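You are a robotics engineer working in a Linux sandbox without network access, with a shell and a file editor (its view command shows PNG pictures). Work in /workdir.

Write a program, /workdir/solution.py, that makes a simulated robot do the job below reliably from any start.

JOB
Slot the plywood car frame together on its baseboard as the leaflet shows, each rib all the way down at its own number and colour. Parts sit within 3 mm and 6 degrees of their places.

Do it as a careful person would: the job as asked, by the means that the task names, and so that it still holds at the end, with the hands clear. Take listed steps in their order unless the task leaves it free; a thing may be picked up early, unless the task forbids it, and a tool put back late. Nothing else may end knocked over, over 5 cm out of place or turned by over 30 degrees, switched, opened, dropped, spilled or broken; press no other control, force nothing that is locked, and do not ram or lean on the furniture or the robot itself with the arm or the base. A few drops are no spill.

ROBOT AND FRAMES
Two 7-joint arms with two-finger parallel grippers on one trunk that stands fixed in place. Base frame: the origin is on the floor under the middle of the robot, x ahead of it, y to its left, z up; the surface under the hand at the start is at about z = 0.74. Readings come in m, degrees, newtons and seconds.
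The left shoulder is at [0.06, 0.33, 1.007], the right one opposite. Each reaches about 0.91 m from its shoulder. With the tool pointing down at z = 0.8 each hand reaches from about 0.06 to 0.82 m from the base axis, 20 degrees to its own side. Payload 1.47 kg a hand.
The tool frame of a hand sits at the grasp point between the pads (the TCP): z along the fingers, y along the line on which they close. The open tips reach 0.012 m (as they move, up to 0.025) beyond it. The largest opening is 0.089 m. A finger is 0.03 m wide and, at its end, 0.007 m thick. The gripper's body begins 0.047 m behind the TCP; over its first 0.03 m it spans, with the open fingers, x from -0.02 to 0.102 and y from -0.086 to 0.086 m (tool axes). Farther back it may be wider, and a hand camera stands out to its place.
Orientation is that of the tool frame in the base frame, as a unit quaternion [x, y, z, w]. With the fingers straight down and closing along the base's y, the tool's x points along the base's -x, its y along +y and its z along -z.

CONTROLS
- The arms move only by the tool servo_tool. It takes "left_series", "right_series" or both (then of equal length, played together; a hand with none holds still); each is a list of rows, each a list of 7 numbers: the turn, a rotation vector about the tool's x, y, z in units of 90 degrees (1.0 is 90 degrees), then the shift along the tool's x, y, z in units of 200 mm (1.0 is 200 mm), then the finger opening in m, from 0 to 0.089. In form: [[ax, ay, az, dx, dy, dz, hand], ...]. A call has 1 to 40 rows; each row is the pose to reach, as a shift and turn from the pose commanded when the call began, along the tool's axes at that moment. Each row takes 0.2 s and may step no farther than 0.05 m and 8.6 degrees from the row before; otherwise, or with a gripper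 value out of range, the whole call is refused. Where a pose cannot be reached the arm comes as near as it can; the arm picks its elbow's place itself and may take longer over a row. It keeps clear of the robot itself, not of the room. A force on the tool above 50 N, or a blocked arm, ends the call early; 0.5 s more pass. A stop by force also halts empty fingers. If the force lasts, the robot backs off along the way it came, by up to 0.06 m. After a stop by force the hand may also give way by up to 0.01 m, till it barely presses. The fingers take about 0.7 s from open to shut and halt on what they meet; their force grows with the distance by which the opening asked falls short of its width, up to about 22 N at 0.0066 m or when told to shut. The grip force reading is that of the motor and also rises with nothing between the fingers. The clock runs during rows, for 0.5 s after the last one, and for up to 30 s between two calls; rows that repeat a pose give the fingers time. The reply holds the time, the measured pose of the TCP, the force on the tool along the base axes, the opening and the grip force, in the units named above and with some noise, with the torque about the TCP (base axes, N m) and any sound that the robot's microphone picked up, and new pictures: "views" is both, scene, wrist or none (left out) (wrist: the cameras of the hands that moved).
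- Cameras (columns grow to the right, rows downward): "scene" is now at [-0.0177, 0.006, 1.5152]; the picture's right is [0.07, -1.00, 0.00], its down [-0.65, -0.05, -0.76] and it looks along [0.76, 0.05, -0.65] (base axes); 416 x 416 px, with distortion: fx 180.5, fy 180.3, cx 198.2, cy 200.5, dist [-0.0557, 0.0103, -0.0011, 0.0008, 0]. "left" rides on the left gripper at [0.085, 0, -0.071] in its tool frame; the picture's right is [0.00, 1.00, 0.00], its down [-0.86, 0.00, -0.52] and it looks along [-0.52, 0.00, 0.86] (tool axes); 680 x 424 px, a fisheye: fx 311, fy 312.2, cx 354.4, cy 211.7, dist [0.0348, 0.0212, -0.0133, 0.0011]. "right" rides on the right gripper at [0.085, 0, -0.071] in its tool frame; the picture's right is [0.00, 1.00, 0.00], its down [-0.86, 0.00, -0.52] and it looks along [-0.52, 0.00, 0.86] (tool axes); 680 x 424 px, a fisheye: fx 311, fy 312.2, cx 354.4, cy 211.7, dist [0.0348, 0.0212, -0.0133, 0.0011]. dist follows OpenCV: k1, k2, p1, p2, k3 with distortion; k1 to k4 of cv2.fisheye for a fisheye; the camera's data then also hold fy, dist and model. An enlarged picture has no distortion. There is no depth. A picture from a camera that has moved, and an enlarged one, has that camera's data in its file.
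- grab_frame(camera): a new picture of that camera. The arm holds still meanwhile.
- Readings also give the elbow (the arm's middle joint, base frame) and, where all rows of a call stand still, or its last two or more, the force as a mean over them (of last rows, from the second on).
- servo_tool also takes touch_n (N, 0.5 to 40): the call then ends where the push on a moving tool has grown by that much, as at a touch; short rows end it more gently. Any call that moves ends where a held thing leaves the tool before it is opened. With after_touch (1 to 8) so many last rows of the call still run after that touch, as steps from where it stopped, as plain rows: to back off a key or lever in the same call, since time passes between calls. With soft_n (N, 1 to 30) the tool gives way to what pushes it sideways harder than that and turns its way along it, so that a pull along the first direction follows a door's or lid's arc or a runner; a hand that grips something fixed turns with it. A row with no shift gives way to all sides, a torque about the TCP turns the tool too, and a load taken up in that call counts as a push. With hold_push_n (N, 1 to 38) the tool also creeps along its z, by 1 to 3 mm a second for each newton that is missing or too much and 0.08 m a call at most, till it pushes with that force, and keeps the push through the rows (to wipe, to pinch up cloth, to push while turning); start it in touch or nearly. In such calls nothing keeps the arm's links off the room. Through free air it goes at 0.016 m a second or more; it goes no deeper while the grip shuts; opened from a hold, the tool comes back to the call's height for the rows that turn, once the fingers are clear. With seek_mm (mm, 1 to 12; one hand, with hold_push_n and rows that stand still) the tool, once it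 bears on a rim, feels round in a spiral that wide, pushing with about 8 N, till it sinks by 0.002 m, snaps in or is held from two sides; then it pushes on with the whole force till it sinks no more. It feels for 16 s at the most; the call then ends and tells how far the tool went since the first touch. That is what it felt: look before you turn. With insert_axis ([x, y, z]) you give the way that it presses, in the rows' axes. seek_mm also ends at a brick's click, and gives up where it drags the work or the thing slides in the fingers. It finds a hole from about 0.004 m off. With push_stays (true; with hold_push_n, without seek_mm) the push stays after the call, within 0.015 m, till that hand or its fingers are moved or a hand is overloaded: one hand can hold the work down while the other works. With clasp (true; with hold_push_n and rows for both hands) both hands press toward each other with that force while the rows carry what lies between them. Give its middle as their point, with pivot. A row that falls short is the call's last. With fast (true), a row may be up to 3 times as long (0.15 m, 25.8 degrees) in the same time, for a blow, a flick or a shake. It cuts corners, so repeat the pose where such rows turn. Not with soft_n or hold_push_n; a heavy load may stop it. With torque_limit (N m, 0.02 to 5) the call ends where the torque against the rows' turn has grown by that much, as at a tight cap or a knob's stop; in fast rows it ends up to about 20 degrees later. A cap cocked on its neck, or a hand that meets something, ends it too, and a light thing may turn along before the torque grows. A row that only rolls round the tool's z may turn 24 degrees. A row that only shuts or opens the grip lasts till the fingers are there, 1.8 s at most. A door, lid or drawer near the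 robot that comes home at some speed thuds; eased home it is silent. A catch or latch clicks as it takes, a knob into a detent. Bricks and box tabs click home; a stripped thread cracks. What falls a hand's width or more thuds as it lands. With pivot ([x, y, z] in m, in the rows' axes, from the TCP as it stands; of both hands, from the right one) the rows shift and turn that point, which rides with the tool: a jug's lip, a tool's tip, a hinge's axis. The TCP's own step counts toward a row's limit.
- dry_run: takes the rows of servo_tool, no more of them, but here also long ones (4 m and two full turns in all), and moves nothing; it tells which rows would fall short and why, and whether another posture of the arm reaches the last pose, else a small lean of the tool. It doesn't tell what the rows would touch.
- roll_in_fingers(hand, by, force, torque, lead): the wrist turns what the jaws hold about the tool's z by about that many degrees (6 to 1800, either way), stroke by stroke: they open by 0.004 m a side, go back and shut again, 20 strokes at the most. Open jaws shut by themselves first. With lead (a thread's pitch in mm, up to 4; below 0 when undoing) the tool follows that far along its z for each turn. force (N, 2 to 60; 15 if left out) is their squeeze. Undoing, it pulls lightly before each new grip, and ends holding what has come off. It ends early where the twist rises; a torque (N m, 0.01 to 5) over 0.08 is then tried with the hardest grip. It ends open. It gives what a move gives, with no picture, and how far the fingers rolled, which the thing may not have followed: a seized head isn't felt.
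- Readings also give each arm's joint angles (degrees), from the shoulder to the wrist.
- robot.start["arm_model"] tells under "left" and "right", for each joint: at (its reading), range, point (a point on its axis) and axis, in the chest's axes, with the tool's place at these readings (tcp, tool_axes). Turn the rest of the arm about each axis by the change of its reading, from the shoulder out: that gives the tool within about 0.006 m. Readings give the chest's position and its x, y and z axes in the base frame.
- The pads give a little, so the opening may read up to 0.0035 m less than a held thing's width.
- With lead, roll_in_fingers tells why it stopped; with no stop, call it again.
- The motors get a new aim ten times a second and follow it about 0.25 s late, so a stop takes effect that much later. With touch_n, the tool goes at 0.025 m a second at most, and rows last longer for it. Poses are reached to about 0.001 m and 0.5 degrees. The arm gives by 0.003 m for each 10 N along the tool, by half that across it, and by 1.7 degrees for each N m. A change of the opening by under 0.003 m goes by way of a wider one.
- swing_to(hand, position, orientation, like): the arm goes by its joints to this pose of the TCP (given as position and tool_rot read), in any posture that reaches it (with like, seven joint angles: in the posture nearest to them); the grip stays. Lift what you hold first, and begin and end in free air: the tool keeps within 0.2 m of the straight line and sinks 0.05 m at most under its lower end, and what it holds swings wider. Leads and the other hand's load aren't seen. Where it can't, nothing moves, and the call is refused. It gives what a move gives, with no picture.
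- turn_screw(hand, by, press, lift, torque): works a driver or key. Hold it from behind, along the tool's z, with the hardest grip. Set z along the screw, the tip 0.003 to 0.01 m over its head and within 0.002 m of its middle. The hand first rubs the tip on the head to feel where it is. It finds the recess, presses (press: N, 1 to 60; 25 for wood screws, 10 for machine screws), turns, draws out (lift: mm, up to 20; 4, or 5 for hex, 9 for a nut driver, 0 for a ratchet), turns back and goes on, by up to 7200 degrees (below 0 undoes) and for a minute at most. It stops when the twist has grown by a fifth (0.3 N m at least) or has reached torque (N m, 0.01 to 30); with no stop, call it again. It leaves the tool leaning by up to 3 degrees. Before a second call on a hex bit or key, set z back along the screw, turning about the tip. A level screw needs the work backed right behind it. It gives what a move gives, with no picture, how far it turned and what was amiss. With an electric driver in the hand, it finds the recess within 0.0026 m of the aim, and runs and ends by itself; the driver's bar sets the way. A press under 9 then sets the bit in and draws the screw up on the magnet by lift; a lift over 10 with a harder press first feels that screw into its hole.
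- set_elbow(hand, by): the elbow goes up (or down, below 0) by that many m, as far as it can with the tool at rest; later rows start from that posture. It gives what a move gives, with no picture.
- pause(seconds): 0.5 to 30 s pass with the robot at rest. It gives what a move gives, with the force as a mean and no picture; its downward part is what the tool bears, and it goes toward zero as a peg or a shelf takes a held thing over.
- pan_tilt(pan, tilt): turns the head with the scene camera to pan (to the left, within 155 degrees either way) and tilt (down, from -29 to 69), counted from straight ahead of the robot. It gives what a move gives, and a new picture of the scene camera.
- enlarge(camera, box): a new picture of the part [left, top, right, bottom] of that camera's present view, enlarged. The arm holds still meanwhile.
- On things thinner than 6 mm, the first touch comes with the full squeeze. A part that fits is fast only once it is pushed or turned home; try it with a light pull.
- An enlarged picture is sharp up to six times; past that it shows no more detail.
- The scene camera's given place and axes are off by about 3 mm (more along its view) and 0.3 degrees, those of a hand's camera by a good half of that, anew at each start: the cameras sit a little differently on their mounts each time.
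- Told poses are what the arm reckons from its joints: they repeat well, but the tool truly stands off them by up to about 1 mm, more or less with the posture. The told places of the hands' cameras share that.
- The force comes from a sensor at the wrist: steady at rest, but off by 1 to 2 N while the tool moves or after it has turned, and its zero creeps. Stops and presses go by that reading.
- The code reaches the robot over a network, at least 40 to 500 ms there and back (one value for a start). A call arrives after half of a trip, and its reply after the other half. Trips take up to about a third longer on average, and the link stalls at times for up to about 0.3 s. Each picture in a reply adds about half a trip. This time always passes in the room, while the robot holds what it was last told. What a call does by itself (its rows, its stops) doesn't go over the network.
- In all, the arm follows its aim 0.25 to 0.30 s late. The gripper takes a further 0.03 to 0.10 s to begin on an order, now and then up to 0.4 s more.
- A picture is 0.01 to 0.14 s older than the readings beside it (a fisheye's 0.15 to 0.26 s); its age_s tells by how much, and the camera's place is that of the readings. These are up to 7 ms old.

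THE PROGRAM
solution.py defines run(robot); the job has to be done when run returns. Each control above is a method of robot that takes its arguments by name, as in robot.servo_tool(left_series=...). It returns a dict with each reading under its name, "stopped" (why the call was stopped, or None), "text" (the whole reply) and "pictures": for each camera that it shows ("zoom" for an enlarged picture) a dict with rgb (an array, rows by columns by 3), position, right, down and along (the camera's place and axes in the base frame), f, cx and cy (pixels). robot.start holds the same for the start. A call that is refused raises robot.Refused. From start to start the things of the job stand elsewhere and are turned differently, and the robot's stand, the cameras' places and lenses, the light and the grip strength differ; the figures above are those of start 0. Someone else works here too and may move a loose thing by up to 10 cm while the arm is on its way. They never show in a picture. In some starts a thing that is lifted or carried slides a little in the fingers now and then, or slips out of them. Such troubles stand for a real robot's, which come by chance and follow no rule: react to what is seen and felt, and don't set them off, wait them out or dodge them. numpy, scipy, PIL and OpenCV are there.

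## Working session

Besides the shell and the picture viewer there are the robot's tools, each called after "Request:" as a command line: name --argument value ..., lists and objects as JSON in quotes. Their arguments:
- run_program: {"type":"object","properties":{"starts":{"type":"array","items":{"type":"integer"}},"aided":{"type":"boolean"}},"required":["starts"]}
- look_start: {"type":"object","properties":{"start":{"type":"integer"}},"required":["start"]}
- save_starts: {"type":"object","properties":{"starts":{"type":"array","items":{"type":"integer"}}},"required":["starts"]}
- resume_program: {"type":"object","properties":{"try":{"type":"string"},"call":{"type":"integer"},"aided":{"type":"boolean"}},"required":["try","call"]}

Start 0 reads:
clock: 0.0
left_position: [0.4314, 0.167, 1.0057]
left_tool_rot: [-0.001, 1.0, 0.0, 0.0]
left_wrist_force: [0.0, 0.0, 0.0]
left_torque: [0.0, 0.0, 0.0]
left_grip_width: 0.0888
left_grasp_force: 0.1
left_joint angles: [39.1, -14.0, -14.0, 124.7, -3.6, 69.0, -153.1]
left_elbow: [0.0509, 0.353, 1.304]
right_position: [0.4342, -0.1594, 1.0098]
right_tool_rot: [-0.001, 1.0, 0.0, 0.0]
right_wrist_force: [0.0, 0.0, 0.0]
right_torque: [0.0, 0.0, 0.0]
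right_grip_width: 0.0888
right_grasp_force: 0.0
right_joint angles: [83.1, -21.5, -51.2, 122.6, -17.4, 72.1, -140.7]
right_elbow: [0.092, -0.411, 1.292]
chest position: [0.0001, -0.0001, 1.007]
chest axes: [[1.0, 0.0004, 0.0], [-0.0004, 1.0, 0.0], [0.0, 0.0, 1.0]]
head pan, tilt: [4.1, 40.7]
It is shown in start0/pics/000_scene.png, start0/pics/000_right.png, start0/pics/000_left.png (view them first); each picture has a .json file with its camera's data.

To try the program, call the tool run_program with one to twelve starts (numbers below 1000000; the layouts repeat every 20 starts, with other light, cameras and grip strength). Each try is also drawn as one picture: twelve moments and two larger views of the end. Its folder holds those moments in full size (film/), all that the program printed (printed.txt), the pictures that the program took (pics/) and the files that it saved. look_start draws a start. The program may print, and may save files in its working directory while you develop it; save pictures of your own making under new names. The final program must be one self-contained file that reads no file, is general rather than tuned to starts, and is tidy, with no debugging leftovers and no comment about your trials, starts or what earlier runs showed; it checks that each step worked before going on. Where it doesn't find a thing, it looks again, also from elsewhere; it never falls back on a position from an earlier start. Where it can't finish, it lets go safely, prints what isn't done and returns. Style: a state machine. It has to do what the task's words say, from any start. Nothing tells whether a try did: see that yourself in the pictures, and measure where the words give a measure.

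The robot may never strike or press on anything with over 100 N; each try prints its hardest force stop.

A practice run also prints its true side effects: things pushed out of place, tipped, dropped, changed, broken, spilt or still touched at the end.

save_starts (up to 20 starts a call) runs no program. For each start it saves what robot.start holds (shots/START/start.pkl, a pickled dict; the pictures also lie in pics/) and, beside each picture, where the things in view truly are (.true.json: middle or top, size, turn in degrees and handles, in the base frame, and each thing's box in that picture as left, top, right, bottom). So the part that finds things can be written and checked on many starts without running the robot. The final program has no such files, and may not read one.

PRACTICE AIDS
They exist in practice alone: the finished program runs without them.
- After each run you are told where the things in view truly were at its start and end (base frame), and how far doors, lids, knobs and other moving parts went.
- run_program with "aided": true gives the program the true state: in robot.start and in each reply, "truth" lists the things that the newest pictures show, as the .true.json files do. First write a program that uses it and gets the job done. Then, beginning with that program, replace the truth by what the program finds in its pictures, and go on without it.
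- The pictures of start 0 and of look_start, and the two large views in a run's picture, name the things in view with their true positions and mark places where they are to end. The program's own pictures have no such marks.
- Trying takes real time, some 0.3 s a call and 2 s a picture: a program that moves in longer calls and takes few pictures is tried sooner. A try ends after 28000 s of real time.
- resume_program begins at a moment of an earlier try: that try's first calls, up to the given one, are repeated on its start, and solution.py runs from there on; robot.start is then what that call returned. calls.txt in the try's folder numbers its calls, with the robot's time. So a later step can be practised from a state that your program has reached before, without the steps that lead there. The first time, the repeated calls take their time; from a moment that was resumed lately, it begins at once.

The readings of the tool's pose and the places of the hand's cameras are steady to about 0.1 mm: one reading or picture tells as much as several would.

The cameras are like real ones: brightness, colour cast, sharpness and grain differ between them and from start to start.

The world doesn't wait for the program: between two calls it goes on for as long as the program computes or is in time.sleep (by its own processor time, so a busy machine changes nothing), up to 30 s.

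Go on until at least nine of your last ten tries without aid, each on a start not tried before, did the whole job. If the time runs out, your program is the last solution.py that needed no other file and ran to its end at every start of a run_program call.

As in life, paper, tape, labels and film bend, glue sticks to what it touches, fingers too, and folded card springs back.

```bash
cd /workdir && ls -laR . | head -50 && cat start0/pics/*.json; nproc; free -g; python3 --version
```

```text
.:
total 16
drwxr-xr-x  4 agent agent 4096 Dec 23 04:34 .
drwxr-xr-x 22 root  root  4096 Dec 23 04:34 ..
drwxr-xr-x  2 agent agent 4096 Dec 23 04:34 pics
drwxr-xr-x  3 agent agent 4096 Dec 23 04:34 start0

./pics:
total 8
drwxr-xr-x 2 agent agent 4096 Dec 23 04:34 .
drwxr-xr-x 4 agent agent 4096 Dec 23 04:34 ..

./start0:
total 12
drwxr-xr-x 3 agent agent 4096 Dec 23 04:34 .
drwxr-xr-x 4 agent agent 4096 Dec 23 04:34 ..
drwxr-xr-x 2 agent agent 4096 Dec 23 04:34 pics

./start0/pics:
total 984
drwxr-xr-x 2 agent agent   4096 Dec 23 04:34 .
drwxr-xr-x 3 agent agent   4096 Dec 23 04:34 ..
-rw-r--r-- 1 agent agent    270 Jan  1  1970 000_left.json
-rw-r--r-- 1 agent agent 378858 Jan  1  1970 000_left.png
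-rw-r--r-- 1 agent agent    270 Jan  1  1970 000_right.json
-rw-r--r-- 1 agent agent 369259 Jan  1  1970 000_right.png
-rw-r--r-- 1 agent agent    277 Jan  1  1970 000_scene.json
-rw-r--r-- 1 agent agent 229415 Jan  1  1970 000_scene.png
{"position": [0.3463, 0.1674, 1.0762], "right": [-0.0017, 1.0, 0.001], "down": [0.8565, 0.0009, 0.5161], "along": [0.5161, 0.0017, -0.8565], "f": 311.0, "cx": 354.4, "cy": 211.7, "fy": 312.2, "dist": [0.0348, 0.0212, -0.0133, 0.0011], "model": "fisheye", "age_s": 0.175}{"position": [0.3496, -0.1592, 1.0803], "right": [-0.0011, 1.0, 0.0012], "down": [0.8566, 0.0003, 0.516], "along": [0.516, 0.0016, -0.8566], "f": 311.0, "cx": 354.4, "cy": 211.7, "fy": 312.2, "dist": [0.0348, 0.0212, -0.0133, 0.0011], "model": "fisheye", "age_s": 0.224}{"position": [-0.0177, 0.006, 1.5152], "right": [0.0716, -0.9974, 0.0], "down": [-0.6505, -0.0467, -0.7581], "along": [0.7561, 0.0543, -0.6522], "f": 180.5, "cx": 198.2, "cy": 200.5, "fy": 180.3, "dist": [-0.0557, 0.0103, -0.0011, 0.0008, 0], "model": "radial", "age_s": 0.115}2
               total        used        free      shared  buff/cache   available
Mem:               3           0           3           0           0           3
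Swap:              0           0           0
Python 3.13.15
```

View /workdir/start0/pics/000_scene.png

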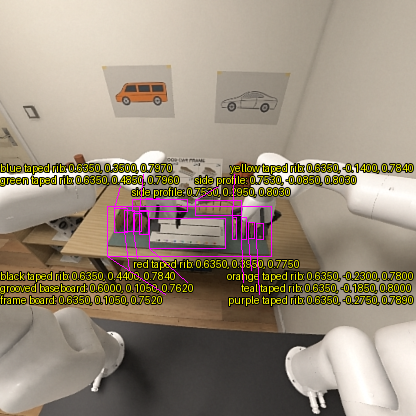

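View /workdir/start0/pics/000_right.png

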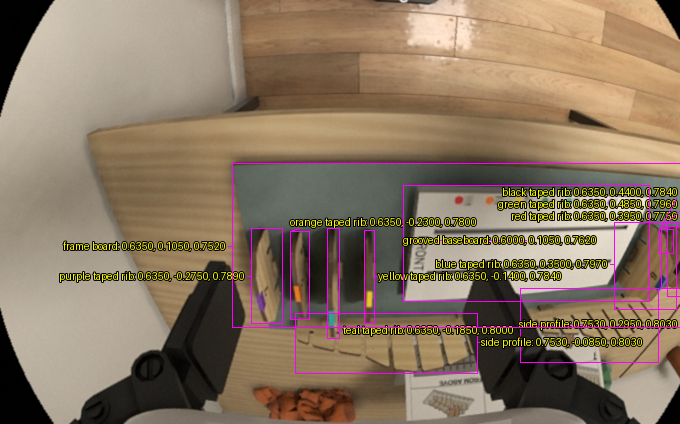

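View /workdir/start0/pics/000_left.png

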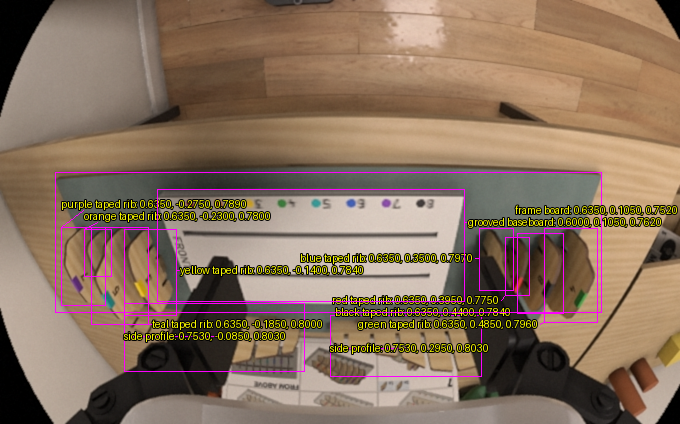

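Request:
save_starts --starts '[0,1,2,3,4,5,6,7,8,9,10,11,12,13,14,15,16,17,18,19]'

```text
shots/0: start.pkl, pics/000_scene.true.json, pics/000_right.true.json, pics/000_left.true.json
shots/1: start.pkl, pics/000_scene.true.json, pics/000_right.true.json, pics/000_left.true.json
shots/2: start.pkl, pics/000_scene.true.json, pics/000_right.true.json, pics/000_left.true.json
shots/3: start.pkl, pics/000_scene.true.json, pics/000_right.true.json, pics/000_left.true.json
shots/4: start.pkl, pics/000_scene.true.json, pics/000_right.true.json, pics/000_left.true.json
shots/5: start.pkl, pics/000_scene.true.json, pics/000_right.true.json, pics/000_left.true.json
shots/6: start.pkl, pics/000_scene.true.json, pics/000_right.true.json, pics/000_left.true.json
shots/7: start.pkl, pics/000_scene.true.json, pics/000_right.true.json, pics/000_left.true.json
shots/8: start.pkl, pics/000_scene.true.json, pics/000_right.true.json, pics/000_left.true.json
shots/9: start.pkl, pics/000_scene.true.json, pics/000_right.true.json, pics/000_left.true.json
shots/10: start.pkl, pics/000_scene.true.json, pics/000_right.true.json, pics/000_left.true.json
shots/11: start.pkl, pics/000_scene.true.json, pics/000_right.true.json, pics/000_left.true.json
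shots/12: start.pkl, pics/000_scene.true.json, pics/000_right.true.json, pics/000_left.true.json
shots/13: start.pkl, pics/000_scene.true.json, pics/000_right.true.json, pics/000_left.true.json
shots/14: start.pkl, pics/000_scene.true.json, pics/000_right.true.json, pics/000_left.true.json
shots/15: start.pkl, pics/000_scene.true.json, pics/000_right.true.json, pics/000_left.true.json
shots/16: start.pkl, pics/000_scene.true.json, pics/000_right.true.json, pics/000_left.true.json
shots/17: start.pkl, pics/000_scene.true.json, pics/000_right.true.json, pics/000_left.true.json
shots/18: start.pkl, pics/000_scene.true.json, pics/000_right.true.json, pics/000_left.true.json
shots/19: start.pkl, pics/000_scene.true.json, pics/000_right.true.json, pics/000_left.true.json
```

Request:
look_start --start 1

```text
clock: 0.0
left_position: [0.3833, 0.2597, 1.0572]
left_tool_rot: [-0.001, 1.0, 0.0, -0.001]
left_wrist_force: [0.0, 0.0, 0.0]
left_torque: [0.0, 0.0, 0.0]
left_grip_width: 0.0888
left_grasp_force: 0.1
left_joint angles: [48.9, -33.5, -27.5, 128.6, -14.9, 82.2, -152.4]
left_elbow: [-0.0029, 0.439, 1.2769]
right_position: [0.4432, -0.1328, 1.0476]
right_tool_rot: [0.0, 1.0, 0.0, 0.0]
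right_wrist_force: [0.0, 0.0, 0.0]
right_torque: [0.0, 0.0, 0.0]
right_grip_width: 0.0888
right_grasp_force: 0.1
right_joint angles: [55.5, -10.5, -25.8, 113.8, -4.7, 75.8, -148.7]
right_elbow: [0.0749, -0.3491, 1.304]
chest position: [0.0001, -0.0003, 1.0069]
chest axes: [[1.0, 0.0, 0.0], [0.0, 1.0, 0.0], [0.0, 0.0, 1.0]]
head pan, tilt: [10.7, 42.7]
pictures: runs/002_start1/pics/000_scene.png, runs/002_start1/pics/000_right.png, runs/002_start1/pics/000_left.png
```

```bash
cd /workdir && ls -R shots/0 runs; for c in scene left right; do python3 -c "
import json
d=json.load(open('shots/0/pics/000_$c.true.json'))
print(type(d))
if isinstance(d,list):
    for e in d: print(e)
else: print(json.dumps(d,indent=0))
"; done; python3 -c "
import pickle
d=pickle.load(open('shots/0/start.pkl','rb'))
for k,v in d.items():
    if k=='pictures':
        for c,p in v.items(): print(c,{a:(b if a!='rgb' else b.shape) for a,b in p.items()})
    else: print(k,':',v)
"; pip list 2>/dev/null
```

```text
runs:
002_start1

runs/002_start1:
pics

runs/002_start1/pics:
000_left.json
000_left.png
000_right.json
000_right.png
000_scene.json
000_scene.png

shots/0:
pics
start.pkl

shots/0/pics:
000_left.json
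000_left.png
000_left.true.json
000_right.json
000_right.png
000_right.true.json
000_scene.json
000_scene.png
000_scene.true.json
<class 'dict'>
{
"time_s": 0.0,
"things": [
{
"name": "side profile",
"centre": [
0.753,
0.295,
0.803
],
"size": [
0.33,
0.006,
0.101
],
"yaw": -90.0,
"tilt": 0,
"foot_top_z": [
0.752,
0.853
],
"box": [
132,
199,
187,
211
]
},
{
"name": "side profile",
"centre": [
0.753,
-0.085,
0.803
],
"size": [
0.33,
0.006,
0.101
],
"yaw": -90.0,
"tilt": 0,
"foot_top_z": [
0.752,
0.853
],
"box": [
195,
200,
241,
215
]
},
{
"name": "red taped rib",
"centre": [
0.635,
0.395,
0.775
],
"size": [
0.108,
0.006,
0.047
],
"yaw": 0.0,
"tilt": 0,
"foot_top_z": [
0.752,
0.799
],
"box": [
133,
213,
141,
231
]
},
{
"name": "orange taped rib",
"centre": [
0.635,
-0.23,
0.78
],
"size": [
0.124,
0.006,
0.057
],
"yaw": 0.0,
"tilt": 0,
"foot_top_z": [
0.752,
0.809
],
"box": [
248,
222,
254,
238
]
},
{
"name": "yellow taped rib",
"centre": [
0.635,
-0.14,
0.784
],
"size": [
0.13,
0.006,
0.065
],
"yaw": 0.0,
"tilt": 0,
"foot_top_z": [
0.752,
0.817
],
"box": [
232,
217,
236,
239
]
},
{
"name": "green taped rib",
"centre": [
0.635,
0.485,
0.796
],
"size": [
0.132,
0.006,
0.089
],
"yaw": 0.0,
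"tilt": 0,
"foot_top_z": [
0.752,
0.841
],
"box": [
114,
208,
127,
232
]
},
{
"name": "teal taped rib",
"centre": [
0.635,
-0.185,
0.8
],
"size": [
0.134,
0.006,
0.096
],
"yaw": 0.0,
"tilt": 0,
"foot_top_z": [
0.752,
0.848
],
"box": [
241,
217,
246,
239
]
},
{
"name": "blue taped rib",
"centre": [
0.635,
0.35,
0.797
],
"size": [
0.136,
0.006,
0.09
],
"yaw": 0.0,
"tilt": 0,
"foot_top_z": [
0.752,
0.842
],
"box": [
139,
210,
148,
234
]
},
{
"name": "purple taped rib",
"centre": [
0.635,
-0.275,
0.789
],
"size": [
0.132,
0.006,
0.075
],
"yaw": 0.0,
"tilt": 0,
"foot_top_z": [
0.752,
0.827
],
"box": [
256,
223,
263,
239
]
},
{
"name": "black taped rib",
"centre": [
0.635,
0.44,
0.784
],
"size": [
0.116,
0.006,
0.064
],
"yaw": 0.0,
"tilt": 0,
"foot_top_z": [
0.752,
0.816
],
"box": [
124,
210,
134,
231
]
},
{
"name": "grooved baseboard",
"centre": [
0.6,
0.105,
0.762
],
"size": [
0.38,
0.176,
0.02
],
"yaw": -90.0,
"tilt": 0,
"foot_top_z": [
0.752,
0.772
],
"box": [
149,
218,
225,
248
]
},
{
"name": "frame board",
"centre": [
0.635,
0.105,
0.752
],
"size": [
0.82,
0.3,
0.024
],
"yaw": -90.0,
"tilt": 0,
"foot_top_z": [
0.74,
0.764
],
"box": [
107,
206,
271,
256
]
}
]
}
<class 'dict'>
{
"time_s": 0.0,
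"things": [
{
"name": "side profile",
"centre": [
0.753,
0.295,
0.803
],
"size": [
0.33,
0.006,
0.101
],
"yaw": -90.0,
"tilt": 0,
"foot_top_z": [
0.752,
0.853
],
"box": [
330,
315,
481,
376
]
},
{
"name": "side profile",
"centre": [
0.753,
-0.085,
0.803
],
"size": [
0.33,
0.006,
0.101
],
"yaw": -90.0,
"tilt": 0,
"foot_top_z": [
0.752,
0.853
],
"box": [
124,
303,
304,
371
]
},
{
"name": "red taped rib",
"centre": [
0.635,
0.395,
0.775
],
"size": [
0.108,
0.006,
0.047
],
"yaw": 0.0,
"tilt": 0,
"foot_top_z": [
0.752,
0.799
],
"box": [
505,
237,
529,
295
]
},
{
"name": "orange taped rib",
"centre": [
0.635,
-0.23,
0.78
],
"size": [
0.124,
0.006,
0.057
],
"yaw": 0.0,
"tilt": 0,
"foot_top_z": [
0.752,
0.809
],
"box": [
84,
229,
111,
276
]
},
{
"name": "yellow taped rib",
"centre": [
0.635,
-0.14,
0.784
],
"size": [
0.13,
0.006,
0.065
],
"yaw": 0.0,
"tilt": 0,
"foot_top_z": [
0.752,
0.817
],
"box": [
124,
229,
176,
315
]
},
{
"name": "green taped rib",
"centre": [
0.635,
0.485,
0.796
],
"size": [
0.132,
0.006,
0.089
],
"yaw": 0.0,
"tilt": 0,
"foot_top_z": [
0.752,
0.841
],
"box": [
544,
228,
597,
322
]
},
{
"name": "teal taped rib",
"centre": [
0.635,
-0.185,
0.8
],
"size": [
0.134,
0.006,
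0.096
],
"yaw": 0.0,
"tilt": 0,
"foot_top_z": [
0.752,
0.848
],
"box": [
91,
227,
148,
324
]
},
{
"name": "blue taped rib",
"centre": [
0.635,
0.35,
0.797
],
"size": [
0.136,
0.006,
0.09
],
"yaw": 0.0,
"tilt": 0,
"foot_top_z": [
0.752,
0.842
],
"box": [
479,
228,
513,
290
]
},
{
"name": "purple taped rib",
"centre": [
0.635,
-0.275,
0.789
],
"size": [
0.132,
0.006,
0.075
],
"yaw": 0.0,
"tilt": 0,
"foot_top_z": [
0.752,
0.827
],
"box": [
61,
227,
105,
305
]
},
{
"name": "black taped rib",
"centre": [
0.635,
0.44,
0.784
],
"size": [
0.116,
0.006,
0.064
],
"yaw": 0.0,
"tilt": 0,
"foot_top_z": [
0.752,
0.816
],
"box": [
517,
233,
563,
313
]
},
{
"name": "grooved baseboard",
"centre": [
0.6,
0.105,
0.762
],
"size": [
0.38,
0.176,
0.02
],
"yaw": -90.0,
"tilt": 0,
"foot_top_z": [
0.752,
0.772
],
"box": [
157,
189,
464,
301
]
},
{
"name": "frame board",
"centre": [
0.635,
0.105,
0.752
],
"size": [
0.82,
0.3,
0.024
],
"yaw": -90.0,
"tilt": 0,
"foot_top_z": [
0.74,
0.764
],
"box": [
55,
172,
601,
312
]
}
]
}
<class 'dict'>
{
"time_s": 0.0,
"things": [
{
"name": "side profile",
"centre": [
0.753,
0.295,
0.803
],
"size": [
0.33,
0.006,
0.101
],
"yaw": -90.0,
"tilt": 0,
"foot_top_z": [
0.752,
0.853
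],
"box": [
520,
288,
658,
362
]
},
{
"name": "side profile",
"centre": [
0.753,
-0.085,
0.803
],
"size": [
0.33,
0.006,
0.101
],
"yaw": -90.0,
"tilt": 0,
"foot_top_z": [
0.752,
0.853
],
"box": [
295,
313,
477,
373
]
},
{
"name": "red taped rib",
"centre": [
0.635,
0.395,
0.775
],
"size": [
0.108,
0.006,
0.047
],
"yaw": 0.0,
"tilt": 0,
"foot_top_z": [
0.752,
0.799
],
"box": [
659,
229,
673,
253
]
},
{
"name": "orange taped rib",
"centre": [
0.635,
-0.23,
0.78
],
"size": [
0.124,
0.006,
0.057
],
"yaw": 0.0,
"tilt": 0,
"foot_top_z": [
0.752,
0.809
],
"box": [
290,
231,
309,
319
]
},
{
"name": "yellow taped rib",
"centre": [
0.635,
-0.14,
0.784
],
"size": [
0.13,
0.006,
0.065
],
"yaw": 0.0,
"tilt": 0,
"foot_top_z": [
0.752,
0.817
],
"box": [
364,
230,
374,
323
]
},
{
"name": "green taped rib",
"centre": [
0.635,
0.485,
0.796
],
"size": [
0.132,
0.006,
0.089
],
"yaw": 0.0,
"tilt": 0,
"foot_top_z": [
0.752,
0.841
],
"box": [
667,
222,
711,
296
]
},
{
"name": "teal taped rib",
"centre": [
0.635,
-0.185,
0.8
],
"size": [
0.134,
0.006,
0.096
],
"yaw": 0.0,
"tilt": 0,
"foot_top_z": [
0.752,
0.848
],
"box": [
327,
228,
339,
338
]
},
{
"name": "blue taped rib",
"centre": [
0.635,
0.35,
0.797
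],
"size": [
0.136,
0.006,
0.09
],
"yaw": 0.0,
"tilt": 0,
"foot_top_z": [
0.752,
0.842
],
"box": [
614,
222,
676,
309
]
},
{
"name": "purple taped rib",
"centre": [
0.635,
-0.275,
0.789
],
"size": [
0.132,
0.006,
0.075
],
"yaw": 0.0,
"tilt": 0,
"foot_top_z": [
0.752,
0.827
],
"box": [
251,
228,
282,
323
]
},
{
"name": "black taped rib",
"centre": [
0.635,
0.44,
0.784
],
"size": [
0.116,
0.006,
0.064
],
"yaw": 0.0,
"tilt": 0,
"foot_top_z": [
0.752,
0.816
],
"box": [
661,
226,
692,
288
]
},
{
"name": "grooved baseboard",
"centre": [
0.6,
0.105,
0.762
],
"size": [
0.38,
0.176,
0.02
],
"yaw": -90.0,
"tilt": 0,
"foot_top_z": [
0.752,
0.772
],
"box": [
403,
185,
649,
301
]
},
{
"name": "frame board",
"centre": [
0.635,
0.105,
0.752
],
"size": [
0.82,
0.3,
0.024
],
"yaw": -90.0,
"tilt": 0,
"foot_top_z": [
0.74,
0.764
],
"box": [
232,
163,
709,
327
]
}
]
}
stopped : None
text : clock: 0.0
left_position: [0.4314, 0.167, 1.0057]
left_tool_rot: [-0.001, 1.0, 0.0, 0.0]
left_wrist_force: [0.0, 0.0, 0.0]
left_torque: [0.0, 0.0, 0.0]
left_grip_width: 0.0888
left_grasp_force: 0.1
left_joint angles: [39.1, -14.0, -14.0, 124.7, -3.6, 69.0, -153.1]
left_elbow: [0.0509, 0.353, 1.304]
right_position: [0.4342, -0.1594, 1.0098]
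right_tool_rot: [-0.001, 1.0, 0.0, 0.0]
right_wrist_force: [0.0, 0.0, 0.0]
right_torque: [0.0, 0.0, 0.0]
right_grip_width: 0.0888
right_grasp_force: 0.0
right_joint angles: [83.1, -21.5, -51.2, 122.6, -17.4, 72.1, -140.7]
right_elbow: [0.092, -0.411, 1.292]
chest position: [0.0001, -0.0001, 1.007]
chest axes: [[1.0, 0.0004, 0.0], [-0.0004, 1.0, 0.0], [0.0, 0.0, 1.0]]
head pan, tilt: [4.1, 40.7]
clock : 0.0
left_position : [0.4314, 0.167, 1.0057]
left_tool_rot : [-0.001, 1.0, 0.0, 0.0]
left_wrist_force : [0.0, 0.0, 0.0]
left_torque : [0.0, 0.0, 0.0]
left_grip_width : 0.0888
left_grasp_force : 0.1
left_joint angles : [39.1, -14.0, -14.0, 124.7, -3.6, 69.0, -153.1]
left_elbow : [0.0509, 0.353, 1.304]
right_position : [0.4342, -0.1594, 1.0098]
right_tool_rot : [-0.001, 1.0, 0.0, 0.0]
right_wrist_force : [0.0, 0.0, 0.0]
right_torque : [0.0, 0.0, 0.0]
right_grip_width : 0.0888
right_grasp_force : 0.0
right_joint angles : [83.1, -21.5, -51.2, 122.6, -17.4, 72.1, -140.7]
right_elbow : [0.092, -0.411, 1.292]
chest position : [0.0001, -0.0001, 1.007]
chest axes : [[1.0, 0.0004, 0.0], [-0.0004, 1.0, 0.0], [0.0, 0.0, 1.0]]
head pan, tilt : [4.1, 40.7]
scene {'position': array([-0.0177,  0.006 ,  1.5152]), 'right': array([ 0.0716, -0.9974,  0.    ]), 'down': array([-0.6505, -0.0467, -0.7581]), 'along': array([ 0.7561,  0.0543, -0.6522]), 'f': 180.5, 'cx': 198.2, 'cy': 200.5, 'fy': 180.3, 'dist': array([-0.0557,  0.0103, -0.0011,  0.0008,  0.    ]), 'model': 'radial', 'age_s': 0.115, 'rgb': (416, 416, 3)}
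right {'position': array([ 0.3496, -0.1592,  1.0803]), 'right': array([-0.0011,  1.    ,  0.0012]), 'down': array([8.566e-01, 3.000e-04, 5.160e-01]), 'along': array([ 0.516 ,  0.0016, -0.8566]), 'f': 311.0, 'cx': 354.4, 'cy': 211.7, 'fy': 312.2, 'dist': array([ 0.0348,  0.0212, -0.0133,  0.0011]), 'model': 'fisheye', 'age_s': 0.224, 'rgb': (424, 680, 3)}
left {'position': array([0.3463, 0.1674, 1.0762]), 'right': array([-0.0017,  1.    ,  0.001 ]), 'down': array([0.8565, 0.0009, 0.5161]), 'along': array([ 0.5161,  0.0017, -0.8565]), 'f': 311.0, 'cx': 354.4, 'cy': 211.7, 'fy': 312.2, 'dist': array([ 0.0348,  0.0212, -0.0133,  0.0011]), 'model': 'fisheye', 'age_s': 0.175, 'rgb': (424, 680, 3)}
arm_model : {'left': {'at': [39.13, -14.01, -14.01, 124.71, -3.61, 68.95, -153.12], 'range': [[-175.0, 175.0], [-116.0, 118.0], [-175.0, 175.0], [-3.0, 181.0], [-175.0, 175.0], [-95.0, 178.0], [-175.0, 175.0]], 'point': [[0.06, 0.33, 0.0], [0.06, 0.33, 0.0], [0.005, 0.3748, 0.2843], [0.0514, 0.3534, 0.2966], [0.3636, 0.2011, 0.2457], [0.3636, 0.2011, 0.2457], [0.4314, 0.1668, 0.1487]], 'axis': [[0.0, 0.0, -1.0], [0.6311, 0.7757, 0.0], [0.1877, -0.1527, -0.9703], [0.43, 0.9009, -0.0586], [-0.8328, 0.4209, 0.3594], [0.4511, 0.8925, 0.0001], [0.0002, -0.0002, 1.0]], 'slides': [False, False, False, False, False, False, False], 'tcp': [0.4314, 0.1668, -0.0011], 'tool_axes': [[-1.0, -0.0012, 0.0002], [-0.0012, 1.0, 0.0002], [-0.0002, 0.0002, -1.0]]}, 'right': {'at': [83.07, -21.49, -51.24, 122.57, -17.45, 72.1, -140.68], 'range': [[-175.0, 175.0], [-116.0, 118.0], [-175.0, 175.0], [-3.0, 181.0], [-175.0, 175.0], [-95.0, 178.0], [-175.0, 175.0]], 'point': [[0.06, -0.33, 0.0], [0.06, -0.33, 0.0], [0.047, -0.4365, 0.2726], [0.0914, -0.4111, 0.2847], [0.3756, -0.2079, 0.2497], [0.3756, -0.2079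, 0.2497], [0.4343, -0.1596, 0.1526]], 'axis': [[0.0, 0.0, 1.0], [-0.9927, 0.1207, 0.0], [-0.0442, -0.3636, 0.9305], [-0.5339, 0.7958, 0.2856], [0.7354, 0.6038, -0.3076], [-0.6345, 0.773, 0.0004], [-0.0004, 0.0002, -1.0]], 'slides': [False, False, False, False, False, False, False], 'tcp': [0.4342, -0.1596, 0.0028], 'tool_axes': [[-1.0, -0.001, 0.0004], [-0.001, 1.0, 0.0002], [-0.0004, 0.0002, -1.0]]}}
```

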